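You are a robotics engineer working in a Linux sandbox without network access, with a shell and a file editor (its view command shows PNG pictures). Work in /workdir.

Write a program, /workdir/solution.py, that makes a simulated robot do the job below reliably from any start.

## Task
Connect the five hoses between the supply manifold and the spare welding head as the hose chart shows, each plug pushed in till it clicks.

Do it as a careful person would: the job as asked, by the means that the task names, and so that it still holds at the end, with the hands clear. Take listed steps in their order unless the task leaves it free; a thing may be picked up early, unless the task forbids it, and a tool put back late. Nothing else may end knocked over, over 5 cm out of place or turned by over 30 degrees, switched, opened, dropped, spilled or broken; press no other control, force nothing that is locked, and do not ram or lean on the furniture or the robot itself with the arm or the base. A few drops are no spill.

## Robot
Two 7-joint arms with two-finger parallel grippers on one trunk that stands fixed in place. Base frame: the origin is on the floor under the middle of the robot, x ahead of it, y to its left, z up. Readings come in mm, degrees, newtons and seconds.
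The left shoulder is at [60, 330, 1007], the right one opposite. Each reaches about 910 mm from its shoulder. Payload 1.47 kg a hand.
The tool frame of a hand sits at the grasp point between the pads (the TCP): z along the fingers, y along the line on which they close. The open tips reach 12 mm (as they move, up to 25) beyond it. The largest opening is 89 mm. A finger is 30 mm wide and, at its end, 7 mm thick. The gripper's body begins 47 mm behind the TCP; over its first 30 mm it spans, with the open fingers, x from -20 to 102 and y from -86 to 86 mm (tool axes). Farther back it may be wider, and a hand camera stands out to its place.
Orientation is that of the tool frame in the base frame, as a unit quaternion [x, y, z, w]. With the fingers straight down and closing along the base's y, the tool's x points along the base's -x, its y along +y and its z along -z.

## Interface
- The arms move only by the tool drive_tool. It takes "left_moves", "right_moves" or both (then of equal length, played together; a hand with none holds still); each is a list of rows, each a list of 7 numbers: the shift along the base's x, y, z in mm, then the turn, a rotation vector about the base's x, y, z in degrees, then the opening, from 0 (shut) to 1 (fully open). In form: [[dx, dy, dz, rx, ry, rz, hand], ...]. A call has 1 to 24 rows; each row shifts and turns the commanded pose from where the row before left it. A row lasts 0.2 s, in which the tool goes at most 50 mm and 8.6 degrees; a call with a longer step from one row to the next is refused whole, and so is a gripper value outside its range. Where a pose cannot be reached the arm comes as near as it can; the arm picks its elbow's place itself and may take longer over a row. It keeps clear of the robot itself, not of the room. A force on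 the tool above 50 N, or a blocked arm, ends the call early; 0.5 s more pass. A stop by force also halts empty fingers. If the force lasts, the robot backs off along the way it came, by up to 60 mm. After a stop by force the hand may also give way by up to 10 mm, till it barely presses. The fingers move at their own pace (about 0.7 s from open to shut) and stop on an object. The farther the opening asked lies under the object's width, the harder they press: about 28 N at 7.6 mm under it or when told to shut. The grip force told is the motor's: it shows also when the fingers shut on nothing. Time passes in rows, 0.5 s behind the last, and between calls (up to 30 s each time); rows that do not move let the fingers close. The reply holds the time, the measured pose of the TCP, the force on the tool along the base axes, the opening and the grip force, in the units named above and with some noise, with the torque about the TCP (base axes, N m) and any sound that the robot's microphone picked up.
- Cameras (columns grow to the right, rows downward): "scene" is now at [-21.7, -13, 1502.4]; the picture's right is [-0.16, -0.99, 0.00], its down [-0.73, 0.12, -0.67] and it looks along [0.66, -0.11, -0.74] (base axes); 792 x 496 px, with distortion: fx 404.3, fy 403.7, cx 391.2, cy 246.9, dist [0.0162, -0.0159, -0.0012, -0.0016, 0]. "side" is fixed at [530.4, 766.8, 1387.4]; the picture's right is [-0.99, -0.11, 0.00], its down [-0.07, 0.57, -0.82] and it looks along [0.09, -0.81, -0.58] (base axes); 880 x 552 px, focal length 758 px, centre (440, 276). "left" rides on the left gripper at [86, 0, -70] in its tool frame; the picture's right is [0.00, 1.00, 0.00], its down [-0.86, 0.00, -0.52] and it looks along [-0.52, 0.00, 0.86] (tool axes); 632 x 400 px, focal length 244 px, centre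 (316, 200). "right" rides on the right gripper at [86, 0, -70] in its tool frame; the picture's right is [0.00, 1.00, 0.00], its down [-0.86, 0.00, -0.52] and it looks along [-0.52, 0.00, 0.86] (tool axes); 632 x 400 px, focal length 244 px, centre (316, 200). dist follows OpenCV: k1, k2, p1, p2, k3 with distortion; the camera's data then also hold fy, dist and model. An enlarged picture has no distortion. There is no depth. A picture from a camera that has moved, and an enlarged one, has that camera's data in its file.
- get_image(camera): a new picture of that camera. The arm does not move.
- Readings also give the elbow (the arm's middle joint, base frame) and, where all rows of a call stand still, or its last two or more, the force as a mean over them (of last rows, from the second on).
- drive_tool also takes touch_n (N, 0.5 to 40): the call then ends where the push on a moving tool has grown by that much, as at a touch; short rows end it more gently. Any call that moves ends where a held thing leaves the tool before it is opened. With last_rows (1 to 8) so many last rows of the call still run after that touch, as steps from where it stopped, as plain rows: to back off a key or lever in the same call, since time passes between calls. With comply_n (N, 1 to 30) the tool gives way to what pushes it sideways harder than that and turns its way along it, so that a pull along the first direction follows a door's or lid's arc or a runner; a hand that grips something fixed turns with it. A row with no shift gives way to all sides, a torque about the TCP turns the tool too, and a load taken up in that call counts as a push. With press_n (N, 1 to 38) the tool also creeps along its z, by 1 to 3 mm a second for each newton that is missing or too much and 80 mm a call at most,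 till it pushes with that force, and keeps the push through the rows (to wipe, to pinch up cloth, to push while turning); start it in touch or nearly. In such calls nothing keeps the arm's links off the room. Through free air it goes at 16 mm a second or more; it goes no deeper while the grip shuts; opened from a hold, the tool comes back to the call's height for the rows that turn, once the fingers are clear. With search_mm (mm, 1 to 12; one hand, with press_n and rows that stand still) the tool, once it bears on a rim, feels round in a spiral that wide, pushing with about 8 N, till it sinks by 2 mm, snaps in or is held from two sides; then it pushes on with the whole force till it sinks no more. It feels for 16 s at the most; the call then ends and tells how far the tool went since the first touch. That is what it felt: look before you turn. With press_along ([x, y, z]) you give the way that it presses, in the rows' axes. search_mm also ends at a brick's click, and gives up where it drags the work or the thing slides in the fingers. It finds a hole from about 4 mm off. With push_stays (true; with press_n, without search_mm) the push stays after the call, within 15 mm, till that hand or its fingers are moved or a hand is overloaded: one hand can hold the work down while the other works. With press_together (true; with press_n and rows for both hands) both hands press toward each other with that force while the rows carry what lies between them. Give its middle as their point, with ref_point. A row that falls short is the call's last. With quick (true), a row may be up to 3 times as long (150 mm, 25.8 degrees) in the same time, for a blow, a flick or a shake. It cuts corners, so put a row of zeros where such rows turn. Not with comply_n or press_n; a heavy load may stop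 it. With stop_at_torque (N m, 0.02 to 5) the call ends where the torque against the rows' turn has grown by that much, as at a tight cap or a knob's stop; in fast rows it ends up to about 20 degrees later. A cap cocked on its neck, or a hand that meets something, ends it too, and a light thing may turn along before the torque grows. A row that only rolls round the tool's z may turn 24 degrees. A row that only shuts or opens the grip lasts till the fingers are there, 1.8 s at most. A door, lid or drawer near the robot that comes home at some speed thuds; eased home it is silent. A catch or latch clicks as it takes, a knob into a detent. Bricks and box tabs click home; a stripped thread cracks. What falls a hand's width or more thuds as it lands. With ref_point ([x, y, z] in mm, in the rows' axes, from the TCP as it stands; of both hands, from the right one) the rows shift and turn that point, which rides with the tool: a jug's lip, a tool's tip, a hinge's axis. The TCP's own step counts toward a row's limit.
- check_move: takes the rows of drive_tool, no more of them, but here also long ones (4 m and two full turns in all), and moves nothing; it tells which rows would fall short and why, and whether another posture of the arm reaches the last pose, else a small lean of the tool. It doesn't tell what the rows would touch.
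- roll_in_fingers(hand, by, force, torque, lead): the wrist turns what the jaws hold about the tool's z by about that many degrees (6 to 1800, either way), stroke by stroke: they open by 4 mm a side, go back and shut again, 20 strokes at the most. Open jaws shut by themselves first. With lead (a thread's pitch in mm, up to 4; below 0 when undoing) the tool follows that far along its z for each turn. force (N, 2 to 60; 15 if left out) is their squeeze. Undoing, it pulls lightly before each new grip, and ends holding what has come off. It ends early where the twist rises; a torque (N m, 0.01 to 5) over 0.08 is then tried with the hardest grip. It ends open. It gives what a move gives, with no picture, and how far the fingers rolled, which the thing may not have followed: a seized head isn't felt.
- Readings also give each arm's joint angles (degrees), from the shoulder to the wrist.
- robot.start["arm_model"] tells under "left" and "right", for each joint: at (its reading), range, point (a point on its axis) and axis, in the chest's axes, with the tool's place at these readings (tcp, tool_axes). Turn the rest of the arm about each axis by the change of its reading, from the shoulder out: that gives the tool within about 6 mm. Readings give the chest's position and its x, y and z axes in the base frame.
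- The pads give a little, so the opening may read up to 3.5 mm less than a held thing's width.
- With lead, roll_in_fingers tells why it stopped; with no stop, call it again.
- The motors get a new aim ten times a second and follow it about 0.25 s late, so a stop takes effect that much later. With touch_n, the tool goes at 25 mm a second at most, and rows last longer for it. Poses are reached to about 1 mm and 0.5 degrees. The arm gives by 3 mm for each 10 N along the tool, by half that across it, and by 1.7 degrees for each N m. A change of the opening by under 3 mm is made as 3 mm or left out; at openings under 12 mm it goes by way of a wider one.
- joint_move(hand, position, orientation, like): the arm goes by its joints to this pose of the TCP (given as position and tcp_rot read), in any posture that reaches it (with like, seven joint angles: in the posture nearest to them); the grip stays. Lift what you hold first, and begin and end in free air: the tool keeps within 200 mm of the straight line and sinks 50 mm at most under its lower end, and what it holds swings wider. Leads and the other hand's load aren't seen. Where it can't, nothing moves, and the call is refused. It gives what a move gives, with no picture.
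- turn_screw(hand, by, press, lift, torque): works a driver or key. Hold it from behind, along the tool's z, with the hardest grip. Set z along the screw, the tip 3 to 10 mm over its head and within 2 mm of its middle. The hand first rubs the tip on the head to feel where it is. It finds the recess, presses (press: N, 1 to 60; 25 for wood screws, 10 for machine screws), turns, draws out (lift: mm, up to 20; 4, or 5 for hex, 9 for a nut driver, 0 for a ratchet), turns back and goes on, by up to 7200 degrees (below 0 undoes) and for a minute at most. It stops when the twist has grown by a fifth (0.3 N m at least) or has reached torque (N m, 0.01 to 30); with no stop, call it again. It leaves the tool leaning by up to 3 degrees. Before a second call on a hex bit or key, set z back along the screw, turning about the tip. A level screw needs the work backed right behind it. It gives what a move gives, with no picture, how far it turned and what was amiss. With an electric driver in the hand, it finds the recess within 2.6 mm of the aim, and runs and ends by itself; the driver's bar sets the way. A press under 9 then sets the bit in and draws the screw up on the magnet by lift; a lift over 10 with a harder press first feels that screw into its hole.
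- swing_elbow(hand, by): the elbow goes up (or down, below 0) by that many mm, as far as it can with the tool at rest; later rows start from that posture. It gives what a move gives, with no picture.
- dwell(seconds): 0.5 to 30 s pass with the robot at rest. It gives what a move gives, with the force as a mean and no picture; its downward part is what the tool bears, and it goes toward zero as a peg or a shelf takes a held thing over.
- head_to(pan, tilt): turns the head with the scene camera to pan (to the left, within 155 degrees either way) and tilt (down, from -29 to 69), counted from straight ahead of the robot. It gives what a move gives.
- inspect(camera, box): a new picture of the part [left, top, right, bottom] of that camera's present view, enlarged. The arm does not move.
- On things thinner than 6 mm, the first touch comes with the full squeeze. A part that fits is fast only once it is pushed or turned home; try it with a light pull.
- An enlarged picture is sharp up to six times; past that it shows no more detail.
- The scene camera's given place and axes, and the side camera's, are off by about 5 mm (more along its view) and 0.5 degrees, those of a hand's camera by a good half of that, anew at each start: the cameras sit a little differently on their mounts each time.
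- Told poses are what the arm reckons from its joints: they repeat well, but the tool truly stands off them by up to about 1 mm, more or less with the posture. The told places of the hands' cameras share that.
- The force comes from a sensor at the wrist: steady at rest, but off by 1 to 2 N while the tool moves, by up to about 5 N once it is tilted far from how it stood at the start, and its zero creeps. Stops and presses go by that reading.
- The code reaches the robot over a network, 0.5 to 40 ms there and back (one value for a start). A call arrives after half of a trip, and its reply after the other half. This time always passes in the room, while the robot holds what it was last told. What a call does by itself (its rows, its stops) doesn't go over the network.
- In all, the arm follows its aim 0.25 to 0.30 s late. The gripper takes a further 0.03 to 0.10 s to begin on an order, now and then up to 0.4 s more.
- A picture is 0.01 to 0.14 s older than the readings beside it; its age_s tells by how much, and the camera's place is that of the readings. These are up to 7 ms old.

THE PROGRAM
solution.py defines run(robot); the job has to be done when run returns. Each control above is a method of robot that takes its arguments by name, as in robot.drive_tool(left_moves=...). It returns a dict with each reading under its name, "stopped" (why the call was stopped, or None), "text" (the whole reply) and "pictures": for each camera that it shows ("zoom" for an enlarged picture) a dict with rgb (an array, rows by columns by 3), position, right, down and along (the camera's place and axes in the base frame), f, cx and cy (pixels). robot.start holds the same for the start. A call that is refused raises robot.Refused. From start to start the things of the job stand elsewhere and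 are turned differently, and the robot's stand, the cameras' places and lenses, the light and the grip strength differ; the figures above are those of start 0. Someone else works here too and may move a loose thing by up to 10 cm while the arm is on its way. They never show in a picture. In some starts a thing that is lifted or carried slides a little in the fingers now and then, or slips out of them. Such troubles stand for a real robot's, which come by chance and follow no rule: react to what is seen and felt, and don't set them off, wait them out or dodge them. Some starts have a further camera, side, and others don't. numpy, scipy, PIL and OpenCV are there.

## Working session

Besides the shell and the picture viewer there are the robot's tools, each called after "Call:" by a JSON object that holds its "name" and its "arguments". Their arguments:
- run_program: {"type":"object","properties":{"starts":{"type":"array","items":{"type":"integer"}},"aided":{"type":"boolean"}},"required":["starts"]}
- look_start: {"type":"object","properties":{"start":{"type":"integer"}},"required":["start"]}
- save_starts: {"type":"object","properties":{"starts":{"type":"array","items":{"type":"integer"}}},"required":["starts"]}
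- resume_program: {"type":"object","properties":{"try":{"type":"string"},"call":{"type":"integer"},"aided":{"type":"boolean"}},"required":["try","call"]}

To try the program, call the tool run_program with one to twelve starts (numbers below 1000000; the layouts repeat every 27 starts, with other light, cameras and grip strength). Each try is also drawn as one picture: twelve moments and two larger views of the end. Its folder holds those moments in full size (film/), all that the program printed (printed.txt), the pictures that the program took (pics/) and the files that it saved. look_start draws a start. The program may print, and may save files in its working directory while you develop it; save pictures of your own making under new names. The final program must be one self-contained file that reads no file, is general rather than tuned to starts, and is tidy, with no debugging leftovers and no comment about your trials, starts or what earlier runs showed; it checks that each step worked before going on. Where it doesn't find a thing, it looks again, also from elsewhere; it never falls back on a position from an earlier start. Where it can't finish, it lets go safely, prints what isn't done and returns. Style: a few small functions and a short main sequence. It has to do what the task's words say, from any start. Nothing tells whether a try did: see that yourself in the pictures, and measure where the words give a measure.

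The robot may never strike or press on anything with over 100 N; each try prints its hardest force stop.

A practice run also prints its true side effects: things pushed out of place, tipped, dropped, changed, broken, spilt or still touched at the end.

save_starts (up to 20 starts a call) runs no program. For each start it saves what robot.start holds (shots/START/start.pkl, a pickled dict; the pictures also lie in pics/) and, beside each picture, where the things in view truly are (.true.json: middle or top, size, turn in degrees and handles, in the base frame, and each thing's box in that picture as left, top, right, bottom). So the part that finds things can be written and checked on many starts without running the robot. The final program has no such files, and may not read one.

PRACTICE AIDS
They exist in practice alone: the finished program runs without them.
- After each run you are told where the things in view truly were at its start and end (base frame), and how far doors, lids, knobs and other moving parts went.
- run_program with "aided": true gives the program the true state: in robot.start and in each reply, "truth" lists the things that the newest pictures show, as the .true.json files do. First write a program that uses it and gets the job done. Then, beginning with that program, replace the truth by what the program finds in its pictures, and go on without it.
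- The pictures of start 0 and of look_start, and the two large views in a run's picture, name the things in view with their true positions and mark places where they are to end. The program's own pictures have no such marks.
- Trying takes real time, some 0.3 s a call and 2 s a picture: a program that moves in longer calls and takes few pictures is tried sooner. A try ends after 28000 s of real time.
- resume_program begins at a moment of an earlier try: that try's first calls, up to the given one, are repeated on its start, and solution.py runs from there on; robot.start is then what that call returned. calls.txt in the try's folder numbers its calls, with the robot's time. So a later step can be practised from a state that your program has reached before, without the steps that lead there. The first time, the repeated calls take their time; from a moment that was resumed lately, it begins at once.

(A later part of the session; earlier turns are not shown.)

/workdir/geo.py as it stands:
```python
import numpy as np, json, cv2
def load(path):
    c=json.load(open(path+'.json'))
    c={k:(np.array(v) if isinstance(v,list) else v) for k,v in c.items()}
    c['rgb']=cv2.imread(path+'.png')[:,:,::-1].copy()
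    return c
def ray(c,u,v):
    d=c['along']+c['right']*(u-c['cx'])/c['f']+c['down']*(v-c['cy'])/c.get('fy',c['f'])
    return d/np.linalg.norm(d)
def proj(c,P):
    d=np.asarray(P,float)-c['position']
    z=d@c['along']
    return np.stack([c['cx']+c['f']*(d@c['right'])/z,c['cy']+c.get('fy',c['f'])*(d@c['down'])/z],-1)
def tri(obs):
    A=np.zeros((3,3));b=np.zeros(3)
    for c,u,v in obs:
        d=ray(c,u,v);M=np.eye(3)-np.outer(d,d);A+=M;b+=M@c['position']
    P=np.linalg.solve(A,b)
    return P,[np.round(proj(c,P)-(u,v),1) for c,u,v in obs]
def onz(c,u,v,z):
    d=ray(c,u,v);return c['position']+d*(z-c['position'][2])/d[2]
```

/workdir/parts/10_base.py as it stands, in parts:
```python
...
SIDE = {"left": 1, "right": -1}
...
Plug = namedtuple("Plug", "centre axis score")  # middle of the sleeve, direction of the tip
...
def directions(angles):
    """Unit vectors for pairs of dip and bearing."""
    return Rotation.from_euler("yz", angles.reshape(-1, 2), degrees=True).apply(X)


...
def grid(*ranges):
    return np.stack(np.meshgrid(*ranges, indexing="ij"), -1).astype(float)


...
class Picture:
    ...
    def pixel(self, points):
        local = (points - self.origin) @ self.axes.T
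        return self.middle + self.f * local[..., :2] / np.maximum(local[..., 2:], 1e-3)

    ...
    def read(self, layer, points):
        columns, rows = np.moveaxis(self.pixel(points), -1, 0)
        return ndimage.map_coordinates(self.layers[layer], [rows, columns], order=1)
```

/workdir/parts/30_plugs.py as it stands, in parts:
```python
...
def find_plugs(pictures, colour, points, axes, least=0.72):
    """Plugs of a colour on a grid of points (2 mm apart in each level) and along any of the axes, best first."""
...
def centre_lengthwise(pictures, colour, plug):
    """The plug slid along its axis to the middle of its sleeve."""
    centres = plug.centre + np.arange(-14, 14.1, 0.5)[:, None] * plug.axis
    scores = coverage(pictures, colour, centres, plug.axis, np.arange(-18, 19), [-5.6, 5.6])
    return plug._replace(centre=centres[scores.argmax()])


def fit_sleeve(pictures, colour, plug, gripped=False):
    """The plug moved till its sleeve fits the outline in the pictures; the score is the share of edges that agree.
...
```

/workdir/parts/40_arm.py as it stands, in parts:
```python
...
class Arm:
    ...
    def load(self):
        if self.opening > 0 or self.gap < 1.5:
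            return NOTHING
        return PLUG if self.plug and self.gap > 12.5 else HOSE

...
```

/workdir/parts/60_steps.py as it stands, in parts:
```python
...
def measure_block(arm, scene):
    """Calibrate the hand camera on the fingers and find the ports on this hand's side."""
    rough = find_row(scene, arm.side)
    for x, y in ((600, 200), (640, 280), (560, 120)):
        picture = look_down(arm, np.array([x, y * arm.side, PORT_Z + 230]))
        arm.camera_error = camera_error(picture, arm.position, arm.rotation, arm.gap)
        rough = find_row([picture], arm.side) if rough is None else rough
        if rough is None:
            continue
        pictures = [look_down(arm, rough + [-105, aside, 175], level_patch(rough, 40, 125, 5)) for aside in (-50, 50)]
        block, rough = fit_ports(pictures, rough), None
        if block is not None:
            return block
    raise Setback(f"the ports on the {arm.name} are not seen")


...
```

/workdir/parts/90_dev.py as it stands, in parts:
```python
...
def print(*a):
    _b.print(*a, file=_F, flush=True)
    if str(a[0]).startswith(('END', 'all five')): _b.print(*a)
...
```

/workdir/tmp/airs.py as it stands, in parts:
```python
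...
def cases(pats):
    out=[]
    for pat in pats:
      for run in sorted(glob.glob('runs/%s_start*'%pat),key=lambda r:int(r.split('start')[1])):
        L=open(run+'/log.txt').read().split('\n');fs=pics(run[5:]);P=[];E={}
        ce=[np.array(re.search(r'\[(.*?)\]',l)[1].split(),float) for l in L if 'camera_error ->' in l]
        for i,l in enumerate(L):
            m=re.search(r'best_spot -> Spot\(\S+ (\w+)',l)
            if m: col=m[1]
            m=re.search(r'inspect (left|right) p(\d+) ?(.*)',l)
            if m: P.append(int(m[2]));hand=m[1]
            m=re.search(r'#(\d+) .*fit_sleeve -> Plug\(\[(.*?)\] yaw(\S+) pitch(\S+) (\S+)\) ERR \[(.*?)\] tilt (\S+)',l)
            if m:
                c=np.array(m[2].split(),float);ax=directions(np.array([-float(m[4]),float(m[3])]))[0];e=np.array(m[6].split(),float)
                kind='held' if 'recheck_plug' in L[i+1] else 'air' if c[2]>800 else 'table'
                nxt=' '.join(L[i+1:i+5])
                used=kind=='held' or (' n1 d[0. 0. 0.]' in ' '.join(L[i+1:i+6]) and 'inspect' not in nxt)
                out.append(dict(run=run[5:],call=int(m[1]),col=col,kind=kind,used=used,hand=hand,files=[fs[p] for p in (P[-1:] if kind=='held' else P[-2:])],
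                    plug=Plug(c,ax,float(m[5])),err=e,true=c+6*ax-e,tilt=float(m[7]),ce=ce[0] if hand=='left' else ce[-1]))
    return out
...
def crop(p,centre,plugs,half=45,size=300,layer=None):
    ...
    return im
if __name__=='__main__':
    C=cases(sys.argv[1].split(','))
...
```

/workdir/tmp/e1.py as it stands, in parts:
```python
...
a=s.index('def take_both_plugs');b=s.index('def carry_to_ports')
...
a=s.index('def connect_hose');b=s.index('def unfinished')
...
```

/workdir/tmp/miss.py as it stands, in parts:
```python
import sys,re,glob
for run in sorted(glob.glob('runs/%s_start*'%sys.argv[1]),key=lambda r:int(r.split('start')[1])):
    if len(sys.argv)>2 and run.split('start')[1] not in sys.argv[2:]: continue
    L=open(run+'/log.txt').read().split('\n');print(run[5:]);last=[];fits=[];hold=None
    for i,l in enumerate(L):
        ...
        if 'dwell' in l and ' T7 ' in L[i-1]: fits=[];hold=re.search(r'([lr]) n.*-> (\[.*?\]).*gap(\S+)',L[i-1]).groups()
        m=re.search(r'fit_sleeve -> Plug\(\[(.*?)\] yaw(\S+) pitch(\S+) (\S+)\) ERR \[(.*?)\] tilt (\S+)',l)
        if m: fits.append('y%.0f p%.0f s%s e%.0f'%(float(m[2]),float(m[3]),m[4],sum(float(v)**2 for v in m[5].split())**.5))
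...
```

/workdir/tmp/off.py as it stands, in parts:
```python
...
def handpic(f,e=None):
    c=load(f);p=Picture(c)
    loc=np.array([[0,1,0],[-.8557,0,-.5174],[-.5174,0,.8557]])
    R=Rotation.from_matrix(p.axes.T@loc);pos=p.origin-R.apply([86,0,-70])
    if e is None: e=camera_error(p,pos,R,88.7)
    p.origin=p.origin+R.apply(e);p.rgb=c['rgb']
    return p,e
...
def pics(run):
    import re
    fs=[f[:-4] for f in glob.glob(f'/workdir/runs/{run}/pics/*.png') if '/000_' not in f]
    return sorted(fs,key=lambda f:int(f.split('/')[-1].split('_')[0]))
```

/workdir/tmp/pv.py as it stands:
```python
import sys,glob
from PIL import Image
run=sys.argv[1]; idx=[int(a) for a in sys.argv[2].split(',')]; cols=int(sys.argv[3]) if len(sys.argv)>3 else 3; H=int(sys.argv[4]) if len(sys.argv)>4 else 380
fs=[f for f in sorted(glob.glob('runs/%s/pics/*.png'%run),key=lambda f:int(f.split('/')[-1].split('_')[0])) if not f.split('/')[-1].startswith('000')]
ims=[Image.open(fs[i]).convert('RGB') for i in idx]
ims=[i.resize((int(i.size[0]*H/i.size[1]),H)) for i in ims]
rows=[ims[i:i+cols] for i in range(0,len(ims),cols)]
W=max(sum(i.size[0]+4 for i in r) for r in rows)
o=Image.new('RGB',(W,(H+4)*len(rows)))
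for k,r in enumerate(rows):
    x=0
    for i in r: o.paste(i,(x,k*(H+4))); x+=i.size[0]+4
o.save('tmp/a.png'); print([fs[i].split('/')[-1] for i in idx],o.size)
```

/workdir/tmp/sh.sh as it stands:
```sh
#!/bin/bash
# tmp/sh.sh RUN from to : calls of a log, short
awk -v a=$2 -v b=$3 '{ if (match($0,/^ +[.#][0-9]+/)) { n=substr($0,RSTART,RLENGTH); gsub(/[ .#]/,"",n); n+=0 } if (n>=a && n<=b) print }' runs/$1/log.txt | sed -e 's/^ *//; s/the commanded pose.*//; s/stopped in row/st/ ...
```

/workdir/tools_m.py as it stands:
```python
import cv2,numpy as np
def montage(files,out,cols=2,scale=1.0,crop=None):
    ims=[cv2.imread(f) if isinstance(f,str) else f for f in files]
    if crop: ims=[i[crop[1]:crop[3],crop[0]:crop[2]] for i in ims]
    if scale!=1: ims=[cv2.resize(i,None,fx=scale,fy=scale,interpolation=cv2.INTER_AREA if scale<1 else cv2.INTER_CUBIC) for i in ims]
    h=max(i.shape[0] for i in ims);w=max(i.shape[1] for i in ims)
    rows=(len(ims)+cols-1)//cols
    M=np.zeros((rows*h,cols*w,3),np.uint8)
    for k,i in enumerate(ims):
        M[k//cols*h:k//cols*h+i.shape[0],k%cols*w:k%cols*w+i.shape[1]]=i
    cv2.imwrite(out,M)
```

```bash
cd /workdir && python3 tmp/pv.py 035_start46 65,66,46,47 2; W=250 tmp/sh.sh 035_start31 100 136 q | grep -v -E "dwell|inspect" | cut -c1-170;  W=250 tmp/sh.sh 035_start31 225 272 q | grep -v -E "dwell" | sed -e "s/'stops so far[^']*',\?//" | cut -c1-210
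```

```text
['342_zoom.png', '345_zoom.png', '233_zoom.png', '236_zoom.png'] (1208, 768)
#100 t198 RAISE the right hand does not see the blue plug
.101 t203 r n17 d[-369. -278.1 -163.2] -> [340.6,-480.9,999.5] F[0.1,0.1,0] gap88.8 q[-46,-32,15,140,8,71,-36] 
.102 t209 l n14 d[ 0.6 -1. -130.7] T7 -> [609,38.1,1326.5] F[1.3,-0.3,-1.4] gap6 q[-64,37,108,103,-46,16,11] 
.104 t218 r n15 d[146.2 320.9 259.7] -> [485.1,-159.2,1259.3] F[0.1,0.1,0] gap88.8 q[-51,11,80,66,-2,106,128] 
.107 t221 r n7 d[200.3 -73.1 -97. ] -> [685.6,-232.5,1162] F[0,-0.3,0.1] gap88.8 q[-51,45,74,70,9,72,108] 
#109 t222 fit_sleeve -> Plug([657.1 12.8 986.8] yaw-67.3 pitch-15.4 0.79) ERR [-1.7 -0.5 -1.8] tilt 71
.110 t225 r n7 d[-157.5 163.7 25.6] -> [528.3,-69.8,1187.6] F[0.2,-0.1,-0.1] gap88.8 q[-24,21,68,68,-12,94,139] 
.113 t228 r n7 d[147.7 -50.7 -51. ] -> [675.9,-118.9,1136.9] F[0.1,-0.6,0] gap88.8 q[-46,43,77,81,7,58,112] 
#115 t229 fit_sleeve -> Plug([656.8 12.7 987.7] yaw-65.3 pitch-16.7 0.90) ERR [-1.8 -0.5 -1. ] tilt 71
.116 t232 r n10 d[-107.2 109.5 -105.7] -> [569.1,-10.2,1030.6] F[-0.4,-0.6,0.3] gap44.9 q[-68,-23,100,137,6,-24,124] 
.117 t236 r n8 d[ 68.6 23.9 -32.9] T7 -> [637.8,13.9,998.3] F[-0.3,-0.7,0.2] gap44.9 q[-98,-32,124,123,-2,-25,133] 
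.118 t237 r n1 d[0. 0. 0.] -> [637.7,14,998.1] F[-0.4,-0.8,0.2] gap13.9 q[-98,-32,124,123,-2,-25,133] 
.119 t240 r n14 d[ 0. 0. 20.] T7 -> [638,13,1001.8] F[-0.2,-0.8,-0.2] gap13.9 q[-152,-18,174,113,-57,-12,173] ['right hand out of reach,approached as far as the arm can: 
.120 t240 l n24 d[ 0.7 43.7 -230.5] T7 -> [609.2,40.2,1317] F[1.2,-0.3,-1.1] gap6 q[-67,34,109,104,-46,16,15] ['right hand out of reach,approached as far as the arm can: 
.120 t240 r n24 d[-19.8 -79.8 83.4] T7 -> [637.5,11.6,1002.2] F[-0.1,-0.5,-0.1] gap13.9 q[-152,-18,174,113,-57,-12,173] ['right hand out of reach,approached as far as the
.121 t242 l n10 d[ 0.3 18.2 -96. ] T7 -> [609,43.7,1297.4] F[0.8,-0.1,-0.6] gap6 q[-75,26,110,108,-46,9,26] ['right hand out of reach,approached as far as the arm can: ro
.121 t242 r n10 d[ -8.2 -33.2 34.8] T7 -> [635.3,8.4,1003.8] F[-0.2,-0.5,0.1] gap13.9 q[-155,-17,176,114,-58,-11,172] ['right hand out of reach,approached as far as the a
#122 t243 SOUND ['heard: thud']
.122 t243 l n1 d[0. 0. 0.] -> [609,43.4,1297.3] F[1.2,-0.2,-1] gap24.7 q[-75,26,110,108,-46,10,26] ['heard: thud']
.123 t247 l n10 d[-68.5 52.3 25.9] T7 -> [541.5,95.6,1323.3] F[1.2,-0.2,-0.8] gap24.7 q[-93,40,132,118,-52,19,29] 
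.124 t250 l n14 d[-201.5 384.4 -323.3] -> [339.1,481,1000] F[-0.2,0.2,-0.2] gap88.8 q[-133,62,129,136,-43,93,15] 
.125 t254 joint_move left q[-20,-32,-7,140,-4,71,-25] 
.126 t255 l n1 d[ 1.1 -1.1 -0.1] -> [340.2,480.2,1000.1] F[0,0.3,0.3] gap88.8 q[-20,-31,-7,140,-4,72,-24] 
.127 t256 r n24 d[-12.9 -24.7 238.1] T7 -> [635.3,8.4,1005.2] F[0,-0.7,-0.2] gap13.7 q[-154,-17,176,114,-56,-10,171] ['right hand out of reach,approached as far as the ar
.128 t257 r n23 d[-12.4 -23.7 228.1] T7 -> [634.7,5.5,1012.8] F[-0.3,-1,-0.2] gap13.7 q[-152,-16,174,114,-58,-11,169] ['right hand out of reach,approached as far as the a
.130 t265 l n15 d[ 114.4 -334.7 259.1] -> [454.2,145.5,1259.5] F[0.3,0.3,0.2] gap88.8 q[-21,-3,38,71,12,105,121] 
.133 t269 l n7 d[199.1 72.2 -97. ] -> [652.2,216.5,1163.3] F[1.1,0.3,-0.6] gap88.8 q[-32,20,31,79,45,79,90] 
#135 t270 RAISE the left hand does not see the blue plug
.136 t275 l n17 d[-312.3 263.5 -163.2] -> [339.9,481.3,998.8] F[0,0.3,0.2] gap88.8 q[-42,-31,11,140,6,72,-34] 
.225 inspect scene p47 
#225 t457 best_spot -> Spot(2.6 blue right->plug [ 636. -252.] az-67 tilt12 Plug([ 638. -256. 747.] yaw-67.5 pitch0 1.05)) hang520 covered ['red']
.226 t460 r n10 d[ 256.8 228.3 -113.7] -> [597.2,-252.3,886.2] F[0,-0.6,0.4] gap88.8 q[-7,8,13,135,-29,10,33] 
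.228 get_image right p48 
#228 t461 confirm_spot -> Spot(3.7 blue right->plug [ 634. -247.] az-67 tilt12 Plug([ 636.2 -251.7 747. ] yaw-67.5 pitch0 1.05)) hang520 
.229 t464 r n10 d[-68.3 -1.1 -3.3] -> [529,-253.1,882.7] F[0.2,-0.2,0] gap88.8 q[4,6,11,125,-18,49,93] 
.231 inspect right p49 
.232 t467 r n3 d[91.9 38.3 -0.1] -> [620.8,-214.5,883] F[0.3,0.1,0.1] gap88.8 q[7,24,10,101,-20,56,95] 
.234 inspect right p50 
#234 t468 fit_sleeve -> Plug([ 636.3 -254.7 746.8] yaw-63 pitch-1 0.81) ERR [-1. -0. -0.3] tilt 90
.235 t470 r n1 d[ 11. -31.4 -13. ] -> [631.5,-246.1,870.7] F[0.4,-0.1,-0.1] gap25.2 q[3,24,10,102,-20,52,87] 
.236 t473 r n3 d[ 0.3 0.2 -58.1] T7 -> [631.8,-245.9,812.3] F[0.3,0,0.2] gap25.2 q[3,30,10,104,-23,45,91] 
.237 t478 r n24 d[ -0. 0. -49.1] T4 -> [632.3,-245.2,767.8] F[0.3,0,0.4] gap25.2 q[4,35,8,105,-25,40,93] ['st 21 (right hand): TOUCH; 
.238 t479 r n1 d[0. 0. 0.] -> [632.4,-244.8,768.1] F[0.5,0.1,0.2] gap13.9 q[4,35,8,104,-25,40,93] 
.239 t481 r n3 d[ 0. 0. 25.] T7 -> [631.5,-244.5,792.6] F[0.3,0,-0.4] gap13.9 q[4,32,8,104,-24,43,92] 
.240 t484 r n9 d[-21.5 -0.3 77.4] T7 -> [610.4,-245.2,870.4] F[0.4,0.2,-0.6] gap13.9 q[3,21,10,108,-20,51,88] 
.241 t495 r n24 d[ -0.3 144.5 190. ] T7 -> [610.7,-101.4,1060] F[0,-0.5,-0.7] gap13.9 q[2,0,20,117,5,28,-8] 
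.242 t497 r n5 d[-0.1 30.1 39.6] T7 -> [610.8,-70.6,1099.3] F[0.1,-0.2,-0.4] gap13.9 q[3,0,19,110,26,34,-40] 
.243 t498 l n1 d[ 0.8 0.6 -0.6] -> [340.2,480.4,999.5] F[-0.3,0.6,0.2] gap88.8 q[-20,-31,-7,140,-4,71,-25] 
.244 t508 r n24 d[ -0.5 19.3 234.1] T7 -> [610.7,-51.8,1334.3] F[0,-0.5,-0.6] gap13.9 q[4,-4,17,91,36,39,-40] 
.245 t514 r n14 d[ -0.3 11.3 136.6] T7 -> [610.1,-40.3,1471.3] F[0,-0.6,-0.5] gap13.9 q[5,3,18,70,34,40,-34] 
.247 t522 l n15 d[ 89.8 -350.4 259.7] -> [429.7,128.9,1259.2] F[0.3,1,-0.6] gap88.8 q[-25,-8,41,75,16,105,121] 
.249 inspect left p51 [('b',[529,-9,989],102),('b',[629,-23,1477],152)]
.250 t525 l n7 d[198.9 72.9 -96.9] -> [629.4,201.8,1162.5] F[0.5,0.7,-0.8] gap88.8 q[-30,13,28,87,49,78,88] 
.252 inspect left p52 [('b',[529,-9,989],102),('b',[629,-23,1477],152)]
#252 t526 fit_sleeve -> Plug([527.5 -2.7 984.3] yaw-93.9 pitch24.9 0.58) ERR [-1.9 0.9 -2.1] tilt 102
.253 t529 l n7 d[-230.5 -125.7 22. ] -> [399.1,75.4,1185.1] F[0.3,0.7,0.3] gap88.8 q[-26,-21,44,96,24,93,119] 
.255 inspect left p53 [('b',[529,-9,989],102),('b',[629,-23,1477],152)]
.256 t532 l n7 d[147.6 51.1 -50.1] -> [546.2,127.1,1133.9] F[1.1,1,-0.5] gap88.8 q[-25,-6,27,111,60,72,83] 
.258 inspect left p54 [('b',[529,-9,989],102),('b',[629,-23,1477],152)]
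#258 t533 fit_sleeve -> Plug([528.4 -2.8 984. ] yaw-94.3 pitch12.9 0.92) ERR [-1. 0.4 -3.6] tilt 102
.259 t538 l n24 d[-40.7 -30.8 -79.3] -> [504.9,96.2,1055] F[-0.6,0.2,0.2] gap44.9 q[0,-4,39,112,-33,66,18] 
.260 t542 l n13 d[-22. -16.7 -42.9] -> [483.4,79.3,1012.5] F[1.3,0.4,-0.6] gap44.9 q[-9,5,13,146,-66,-54,-24] 
.261 t545 l n9 d[ 41.6 -62.2 -28.6] T7 -> [525,16.8,983.7] F[1.2,0.5,-0.5] gap44.9 q[-2,17,17,138,-53,-48,-33] 
.262 t546 l n1 d[0. 0. 0.] -> [525.2,16.9,983.6] F[1.2,0.5,-0.4] gap13.9 q[-2,17,17,138,-53,-48,-33] 
.263 t553 l n24 d[0. 0. 9.4] T7 -> [524.5,16.7,992.3] F[-0.1,0.6,-0.1] gap13.7 q[83,45,-65,75,16,90,13] 
.264 t557 l n24 d[0. 0. 9.4] T7 -> [526.3,16.5,1004.3] F[0.7,2.3,3.7] gap13.7 q[52,47,-55,57,51,116,56] ['the left wrist leant on something,up to 13 N','st 15 (left hand): TOUCH; 
#264 t557 RAISE the left hand did not arrive (st 15 (left hand): the force
.265 t558 l n1 d[0. 0. 0.] -> [525.1,14.3,1003.9] F[0.5,1.7,3.2] gap25.2 q[52,47,-55,57,51,115,56] 
.266 t560 l n9 d[40.1 13.9 79.3] T7 -> [547.1,21.9,1048.4] F[-0.1,1.3,0.8] gap25.2 q[32,57,-45,22,58,128,68] ['left hand out of reach,approached as far as the arm can: row 6 (row 6: the arm is stretched; short 
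#267 t563 SOUND ['the left wrist leant on something,up to 23 N','heard: thud','st 7 (right hand): the held thing left the tool; 
.267 t563 l n13 d[-207.1 458.1 -48.4] -> [439.6,260.6,1022.8] F[-0.4,1.6,0.6] gap88.8 q[107,26,-111,112,21,92,10] ['the left wrist leant on something,up to 23 N','heard: thud','st 7 (right hand): the held thing
#267 t563 RAISE the left hand did not arrive (st 7 (right hand): the held 
#268 t563 SOUND ['heard: thud,thud']
.268 t563 r n1 d[-0.1 0.3 -1.3] T7 -> [611.7,-33.3,1460.8] F[-0.2,-0.5,0.2] gap0 q[5,3,18,71,34,39,-34] ['heard: thud,thud']
#268 t563 RAISE the hose slipped from the right hand
.269 t572 r n18 d[-50. 150. -80.] T7 -> [561.6,115.9,1381.2] F[-0.2,-0.5,0.3] gap0 q[17,4,25,86,9,17,-11] 
#269 t572 RAISE the hose slipped from the right hand
setback: the hose slipped from the right hand
.270 t574 l n7 d[-99.6 219.4 -22.8] -> [339.8,480.1,999.8] F[0.5,0.6,0.8] gap88.8 q[117,36,-152,140,17,74,-45] 
.271 t578 joint_move left q[-20,-32,-7,140,-4,71,-25] 
.272 t579 r n1 d[0. 0. 0.] -> [561.4,115.7,1381.4] F[-0.3,-0.7,0.2] gap24.7 q[17,4,25,86,9,17,-11] 
```

View /workdir/tmp/a.png

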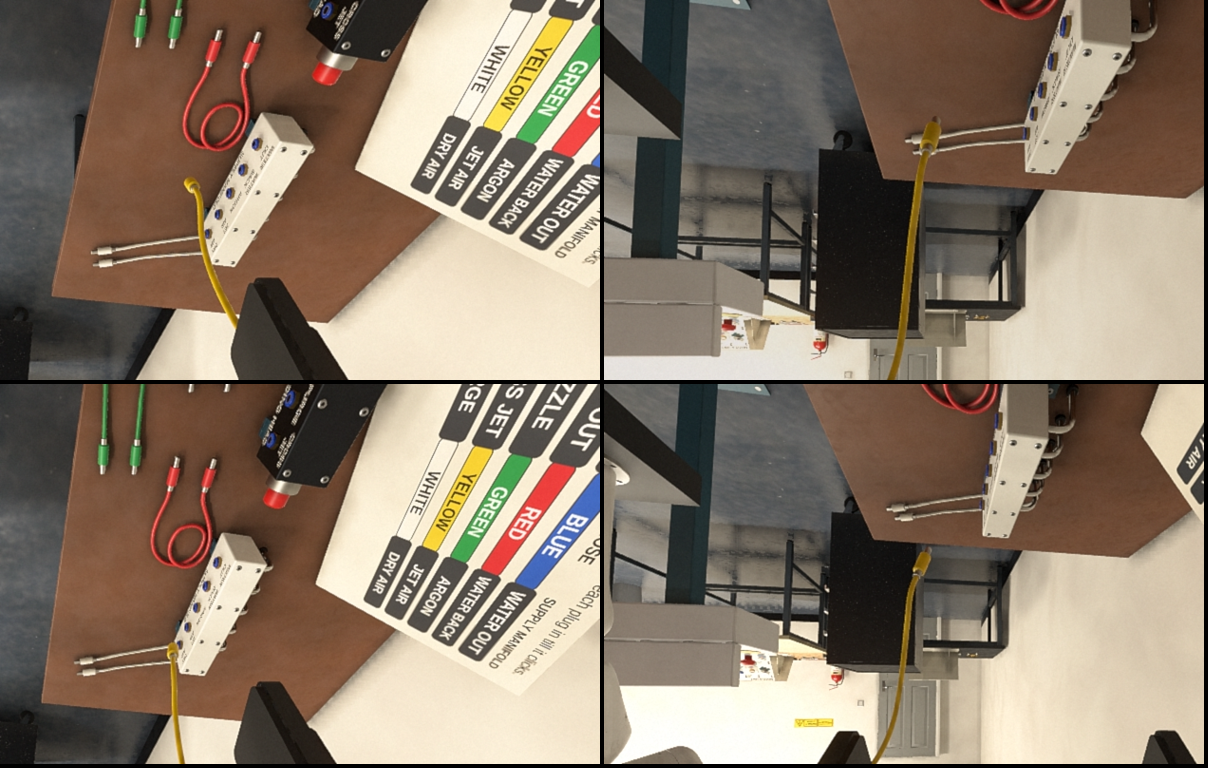

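```bash
cd /workdir && cat tmp/off.py | head -50; cat > tmp/t20.py <<'E'
import sys,re,ast;sys.path.insert(0,'/workdir/tmp')
from off import *
run='035_start46';fs=pics(run)
L=open('runs/'+run+'/log.txt').read().split('\n')
ce=[np.array(re.search(r'\[(.*?)\]',l)[1].split(),float) for l in L if 'camera_error ->' in l]
ims=[]
for i,true in ((65,[600,-60,922]),(46,[640,-98,966]),(20,[711,-41,973])):
    P=[handpic(fs[k],ce[0])[0] for k in (i,i+1)]
    true=np.array(true,float)
    axes = directions(grid(np.arange(-18, 91, 18), np.arange(0, 360, 30)))
    space=true+grid(*[np.arange(-60,61,2)]*2,np.arange(-40,41,4))
    pl=find_plugs(P,'yellow',space,axes,least=0.3)
    print([(p.centre,p.axis.round(2),round(p.score,2)) for p in pl[:3]])
    for p in P:
        q=p.pixel(true);k=6
        M=np.array([[k,0,150-k*q[0]],[0,k,150-k*q[1]]])
        ims.append(cv2.warpAffine(np.ascontiguousarray(np.asarray(p.rgb)[...,::-1]),M,(300,300)))
        ims.append(cv2.warpAffine(np.repeat((p.layers['yellow']*255).astype(np.uint8)[...,None],3,2),M,(300,300)))
montage(ims,'tmp/a.png',4)
E
python3 tmp/t20.py
```

```text
import sys;sys.path.insert(0,'/workdir')
import glob,json
from geo import load
from tools_m import montage
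for f in sorted(glob.glob('/workdir/parts/[0-8]*.py')): exec(compile(open(f).read(),f,'exec'))
PAL={'blue':(255,80,0),'green':(0,220,0),'red':(0,0,255),'yellow':(0,230,230),'white':(255,255,255)}
def paint(p):
    o=sum(p.layers[k][...,None]*np.array(v) for k,v in PAL.items())
    return np.clip(o,0,255).astype(np.uint8)
def truth(s):
    T=[]
    for f in glob.glob(f'/workdir/shots/{s}/pics/*.true.json'):
        for t in json.load(open(f))['things']:
            if t['name'].endswith('plug') and (t['name'].split()[0],t['centre']) not in T: T.append((t['name'].split()[0],t['centre']))
    return T
def handpic(f,e=None):
    c=load(f);p=Picture(c)
    loc=np.array([[0,1,0],[-.8557,0,-.5174],[-.5174,0,.8557]])
    R=Rotation.from_matrix(p.axes.T@loc);pos=p.origin-R.apply([86,0,-70])
    if e is None: e=camera_error(p,pos,R,88.7)
    p.origin=p.origin+R.apply(e);p.rgb=c['rgb']
    return p,e
def rectify(p,P):
    return np.stack([p.read(k,P) for k in 'bgr'],-1).astype(np.uint8)
def drawplug(im,p,pl,col=(255,0,255),k=1):
    q=p.pixel(around(pl.centre,pl.axis,[(14,7),(-14,7),(-14,-7),(14,-7),(14,7),(14,0),(28,0)]))*k
    cv2.polylines(im,[(q*16).astype(np.int32)],False,col,1,cv2.LINE_AA,4)
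    cv2.putText(im,'%.2f'%pl.score,tuple(int(v) for v in q[-1]),0,.4,(255,255,255))
def drawpath(im,p,P,col=(0,0,0)):
    cv2.polylines(im,[(p.pixel(P)*16).astype(np.int32)],False,col,1,cv2.LINE_AA,4)
def pics(run):
    import re
    fs=[f[:-4] for f in glob.glob(f'/workdir/runs/{run}/pics/*.png') if '/000_' not in f]
    return sorted(fs,key=lambda f:int(f.split('/')[-1].split('_')[0]))
[(array([596., -56., 926.]), array([-0.  , -0.31, -0.95]), np.float32(0.5)), (array([590., -46., 958.]), array([-0.4 ,  0.7 , -0.59]), np.float32(0.35))]
[(array([636., -96., 970.]), array([ 0.15, -0.27, -0.95]), np.float32(0.45)), (array([634., -80., 982.]), array([ 0.27,  0.15, -0.95]), np.float32(0.45)), (array([ 640., -104.,  962.]), array([ 0.4 , -0.7 , -0.59]), np.float32(0.44))]
[(array([703.,  -3., 989.]), array([0., 1., 0.]), np.float32(0.5)), (array([703., -39., 989.]), array([-0., -1.,  0.]), np.float32(0.5)), (array([ 691.,  -33., 1013.]), array([-0.27,  0.15, -0.95]), np.float32(0.41))]
```

View /workdir/tmp/a.png

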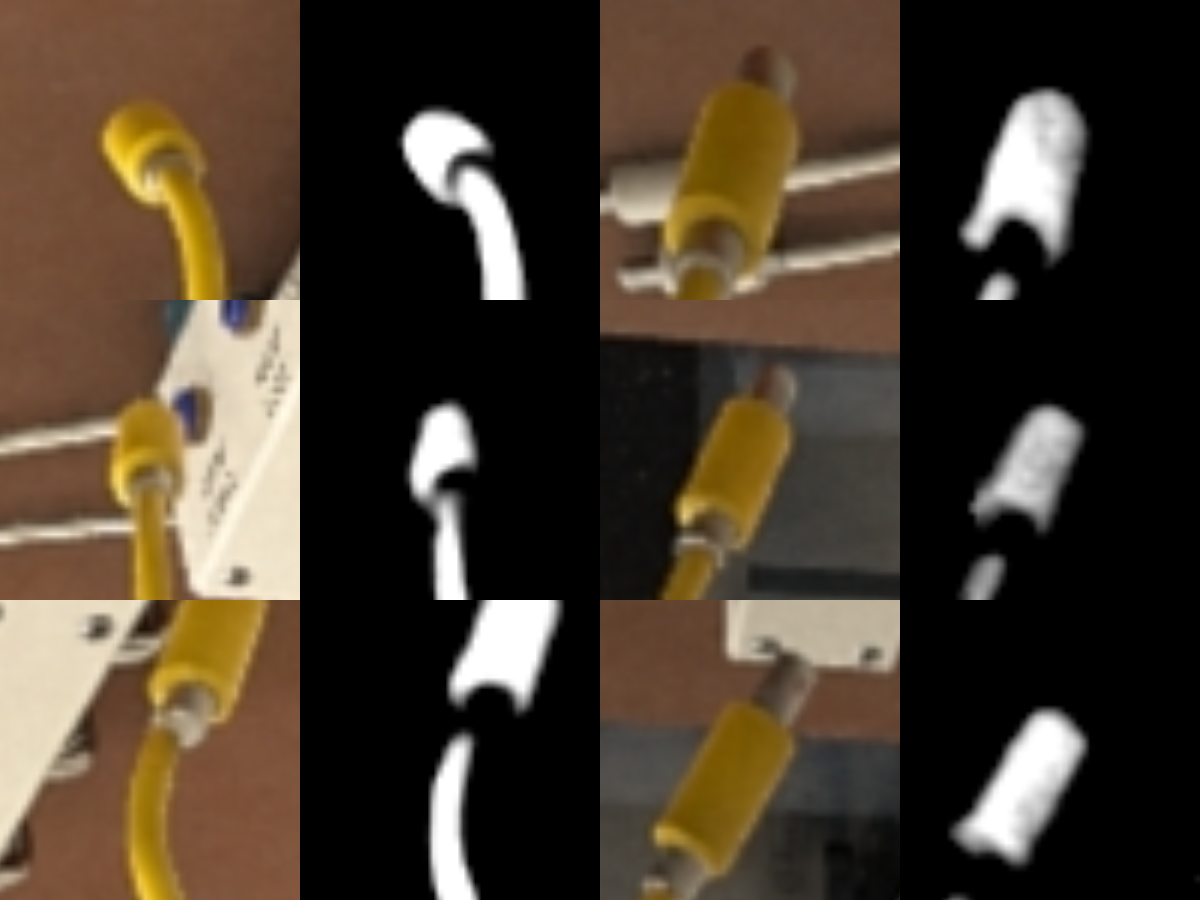

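```bash
cd /workdir && nproc && cat > tmp/hang.py <<'E'
import sys,re,ast,pickle;sys.path.insert(0,'/workdir/tmp')
from off import *
def looks(pats):
    out=[]
    for pat in pats:
      for run in sorted(glob.glob('runs/%s_start*'%pat),key=lambda r:int(r.split('start')[1])):
        L=open(run+'/log.txt').read().split('\n');fs=pics(run[5:]);prev=None;centre=None
        ce=[np.array(re.search(r'\[(.*?)\]',l)[1].split(),float) for l in L if 'camera_error ->' in l]
        for i,l in enumerate(L):
            m=re.search(r'best_spot -> Spot\(\S+ (\w+)',l)
            if m: col=m[1]
            m=re.search(r'fit_sleeve -> Plug\(\[(.*?)\]',l)
            if m: centre=np.array(m[1].split(),float)
            m=re.search(r'\.(\d+) inspect (left|right) p(\d+) ?(.*)',l)
            if not m: continue
            c=json.load(open(fs[int(m[3])]+'.json'))
            cur=dict(call=int(m[1]),hand=m[2],p=int(m[3]),T=ast.literal_eval(m[4]) if m[4].strip() else [],pos=np.array(c['position']))
            if prev and prev['hand']==cur['hand'] and cur['call']-prev['call']==3:
                d=cur['pos']-prev['pos'];s=SIDE[cur['hand']]
                for away in (1,1.35):
                    if np.linalg.norm(d-np.array([146,60*s,-133])*away)<45 and abs(np.linalg.norm(d)/206-away)<0.17:
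                        cen=cur['pos']-np.array([0,235*s,120])*away if away>1 else centre
                        T=[[t for t in x['T'] if t[0]==col[0]] for x in (prev,cur)]
                        if not T[1]: continue
                        t=min(T[1],key=lambda t:np.linalg.norm(t[1]-cen))
                        t0=min(T[0],key=lambda u:np.linalg.norm(np.subtract(u[1],t[1]))) if T[0] else t
                        out.append(dict(run=run[5:],call=cur['call'],col=col,wide=away>1,centre=cen,true=np.array(t[1],float),tilt=t[2],moved=np.linalg.norm(np.subtract(t0[1],t[1])),
                             files=[fs[prev['p']],fs[cur['p']]],ce=ce[0] if s>0 else ce[-1],side=s))
            prev=cur
    return out
def pictures(c): return [handpic(f,c['ce'])[0] for f in c['files']]
def ev(c):
    P=pictures(c);reach,step=(124,4) if c['wide'] else (24,2)
    axes = directions(grid(np.arange(-18, 91, 18), np.arange(0, 360, 30)))
    space=c['centre']+grid(*[np.arange(-reach,reach+1,2)]*2,np.arange(-reach,reach+1+(52 if c['wide'] else 0),step))
    res=[]
    for pl in find_plugs(P,c['col'],space,axes,least=0.35)[:6]:
        f=fit_sleeve(P,c['col'],centre_lengthwise(P,c['col'],pl))
        res.append((pl,f))
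    return [(tuple(a),tuple(b)) for a,b in res]
if __name__=='__main__':
    from multiprocessing import Pool
    C=looks(sys.argv[1].split(','));print(len(C))
    with Pool() as p: R=p.map(ev,C,chunksize=4)
    pickle.dump((C,R),open('tmp/hang.pkl','wb'))
E
time OMP_NUM_THREADS=1 timeout 570 python3 tmp/hang.py 034,035
```

```text
2
664
real	3m2.726s
user	5m30.520s
sys	0m18.240s
```

```bash
cd /workdir && cat > tmp/hang2.py <<'E'
import sys,pickle;sys.path.insert(0,'/workdir/tmp')
from off import *
import collections
C,R=pickle.load(open('tmp/hang.pkl','rb'))
def pick(c,r,least,fit,n=2,w=2):
    size=248 if c['wide'] else 48
    r=[(Plug(*a),Plug(*b)) for a,b in r if a[2]>least]
    r.sort(key=lambda x:np.linalg.norm(x[0].centre-c['centre'])/size-w*x[0].score)
    for a,b in r[:n]:
        if b.score>=fit: return b
for wide in (True,False):
  S=[(c,r) for c,r in zip(C,R) if c['wide']==wide]
  print('wide' if wide else 'close',len(S))
  for least,fit,n in ((.55,.55,2),(.45,.55,2),(.4,.55,2),(.35,.55,2),(.4,.55,4),(.4,.7,4),(.4,0,1),(.4,.8,4)):
    k=collections.Counter()
    for c,r in S:
        d=c['true']-c['centre'];inside=(abs(d[:2]).max()<124 and -124<d[2]<176) if wide else abs(d).max()<32
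        b=pick(c,r,least,fit,n)
        if b is None: k['miss' if inside else 'absent']+=1;continue
        e=np.linalg.norm(b.centre+6*b.axis-c['true']);te=abs(np.degrees(np.arccos(-b.axis[2]))-c['tilt'])
        k['good' if e<5 and te<15 else 'near' if e<25 else 'WRONG']+=1
    print('  ',least,fit,n,dict(sorted(k.items())))
E
python3 tmp/hang2.py
```

```text
wide 345
   0.55 0.55 2 {'WRONG': 38, 'absent': 28, 'good': 191, 'miss': 26, 'near': 62}
   0.45 0.55 2 {'WRONG': 66, 'absent': 8, 'good': 199, 'miss': 4, 'near': 68}
   0.4 0.55 2 {'WRONG': 67, 'absent': 6, 'good': 199, 'miss': 4, 'near': 69}
   0.35 0.55 2 {'WRONG': 67, 'absent': 6, 'good': 199, 'miss': 4, 'near': 69}
   0.4 0.55 4 {'WRONG': 67, 'absent': 6, 'good': 199, 'miss': 4, 'near': 69}
   0.4 0.7 4 {'WRONG': 63, 'absent': 7, 'good': 196, 'miss': 7, 'near': 72}
   0.4 0 1 {'WRONG': 67, 'absent': 6, 'good': 199, 'miss': 4, 'near': 69}
   0.4 0.8 4 {'WRONG': 57, 'absent': 18, 'good': 137, 'miss': 87, 'near': 46}
close 319
   0.55 0.55 2 {'WRONG': 4, 'absent': 8, 'good': 251, 'miss': 9, 'near': 47}
   0.45 0.55 2 {'WRONG': 7, 'absent': 7, 'good': 251, 'miss': 3, 'near': 51}
   0.4 0.55 2 {'WRONG': 9, 'absent': 4, 'good': 252, 'miss': 2, 'near': 52}
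   0.35 0.55 2 {'WRONG': 10, 'absent': 4, 'good': 252, 'miss': 1, 'near': 52}
   0.4 0.55 4 {'WRONG': 9, 'absent': 4, 'good': 252, 'miss': 2, 'near': 52}
   0.4 0.7 4 {'WRONG': 12, 'absent': 5, 'good': 248, 'miss': 6, 'near': 48}
   0.4 0 1 {'WRONG': 9, 'absent': 4, 'good': 253, 'miss': 2, 'near': 51}
   0.4 0.8 4 {'WRONG': 7, 'absent': 8, 'good': 232, 'miss': 36, 'near': 36}
```

```bash
cd /workdir && cat >> tmp/hang2.py <<'E'
import hang,airs
bad=[]
for c,r in zip(C,R):
    if not c['wide']: continue
    b=pick(c,r,.55,.55)
    if b is not None and np.linalg.norm(b.centre+6*b.axis-c['true'])>25:
        tr=[round(float(a[2]),2) for a,f in r if np.linalg.norm(a[0]-c['true'])<20]
        a=[a for a,f in r if np.allclose(f[0],b.centre)][0]
        print(c['run'],c['call'],c['col'],'true',(c['true']-c['centre']).round(),c['tilt'],'mv%.0f'%c['moved'],tr,'pick',(b.centre-c['centre']).round(),'%.2f %.2f'%(a[2],b.score));bad.append((c,b))
ims=[]
for c,b in bad[::3][:12]:
    for p in hang.pictures(c): ims.append(airs.crop(p,b.centre,[(b,(255,0,255))],half=80,size=240))
montage(ims,'tmp/a.png',6)
E
python3 tmp/hang2.py | tail -39
```

```text
   0.4 0.8 4 {'WRONG': 7, 'absent': 8, 'good': 232, 'miss': 36, 'near': 36}
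034_start61 300 blue true [-20.   6. -68.] 5 mv17 [] pick [-26.  29. -36.] 0.69 0.69
034_start68 85 red true [-65. -12. -31.] 4 mv13 [] pick [-66. -35.  23.] 0.60 0.75
034_start68 285 blue true [-32.  -4. -67.] 7 mv32 [] pick [-28.  24. -41.] 0.59 0.62
034_start70 312 green true [ 27. -11.  -0.] 28 mv26 [] pick [24. 14. -9.] 0.81 0.83
034_start70 413 white true [  9. -17. -67.] 8 mv0 [] pick [ 64. 116.  40.] 0.71 0.71
034_start71 204 green true [-16.  36. -10.] 4 mv12 [] pick [-15.  10.   5.] 0.79 0.71
034_start73 96 yellow true [  24.  -40. -125.] 28 mv8 [0.44] pick [ 27.  95. 170.] 0.68 0.67
034_start79 160 yellow true [-38.  18. -59.] 5 mv22 [] pick [-44.  49. -81.] 0.61 0.73
034_start83 286 green true [-65.   6. -54.] 12 mv19 [] pick [-67.  30.  -8.] 0.55 0.69
034_start83 467 yellow true [-44.  10. -64.] 8 mv21 [] pick [-46.  41. -83.] 0.71 0.62
034_start85 67 blue true [ -3.  30. 146.] 71 mv1 [0.55] pick [-14.  78. 149.] 0.60 0.65
034_start85 76 blue true [ -4.  27. 148.] 71 mv2 [0.54] pick [-12.  69. 150.] 0.70 0.88
034_start85 288 blue true [ 83.   6. -45.] 48 mv0 [0.62, 0.6] pick [ 48. -30.   3.] 0.62 0.65
034_start85 316 blue true [ 86.   5. -45.] 48 mv0 [0.62, 0.61] pick [ 50. -32.   3.] 0.60 0.67
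034_start85 347 blue true [ 86.   6. -46.] 48 mv0 [0.66, 0.65] pick [ 51. -30.  -1.] 0.64 0.67
034_start85 625 red true [ -8. -45. -67.] 11 mv46 [] pick [-11. -10. -45.] 0.57 0.77
034_start112 53 blue true [ -6.  25. 154.] 71 mv1 [0.57] pick [-16.  66. 161.] 0.65 0.69
034_start112 62 blue true [ -5.  25. 154.] 71 mv0 [0.58] pick [-10.  74. 155.] 0.67 0.83
035_start31 53 blue true [ -7.  25. 148.] 71 mv1 [] pick [-13.  86. 149.] 0.62 0.71
035_start31 62 blue true [ -6.  26. 147.] 71 mv1 [] pick [-15.  85. 150.] 0.61 0.60
035_start31 90 blue true [ -8.  28. 160.] 71 mv0 [] pick [-12.  87. 161.] 0.62 0.77
035_start31 162 blue true [ 27.   5. 133.] 88 mv0 [] pick [-15.  31. 141.] 0.55 0.62
035_start31 201 blue true [ 46. -44. 106.] 102 mv0 [0.54] pick [ 32.   4. 108.] 0.57 0.69
035_start31 210 blue true [ 45. -40. 122.] 102 mv0 [0.53] pick [ 35.   2. 122.] 0.55 0.71
035_start31 454 red true [-53.  32. -60.] 4 mv34 [] pick [-66.  41. -22.] 0.66 0.71
035_start34 306 blue true [-67. -59. -67.] 9 mv26 [] pick [-63. -36. -47.] 0.77 0.75
035_start46 110 yellow true [ 12. -70.   2.] 28 mv12 [0.48, 0.42] pick [ 18. -99. -14.] 0.58 0.75
035_start58 62 blue true [ -5.  28. 153.] 71 mv0 [0.53] pick [-16.  71. 158.] 0.63 0.73
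035_start73 84 yellow true [  27.  -41. -126.] 27 mv2 [0.52] pick [ 51.  79. 157.] 0.82 0.83
035_start85 53 blue true [ -4.  27. 150.] 71 mv1 [] pick [-13.  76. 150.] 0.70 0.75
035_start85 62 blue true [ -4.  29. 152.] 71 mv0 [0.63, 0.56] pick [-15.  71. 154.] 0.66 0.73
035_start85 318 blue true [-17. -13.  -5.] 46 mv0 [0.78, 0.62] pick [-5.  8. 30.] 0.81 0.81
035_start88 390 blue true [-44. -30. -58.] 7 mv17 [] pick [-38.  -5. -32.] 0.73 0.79
035_start100 102 yellow true [  19.  -48. -131.] 28 mv22 [0.47] pick [ 38.  55. 166.] 0.60 0.83
035_start111 439 green true [-40.  -7. -62.] 9 mv47 [] pick [-39. -59. -62.] 0.56 0.81
035_start111 517 white true [ -3. -51. -71.] 8 mv55 [] pick [ -7. -57.  22.] 0.63 0.79
035_start139 893 blue true [  5. -63.  92.] 44 mv0 [] pick [  2. -16. 105.] 0.56 0.81
035_start139 1157 blue true [-6.  3. 95.] 40 mv0 [0.93, 0.81, 0.65] pick [-46.  56.  87.] 1.02 0.62
```

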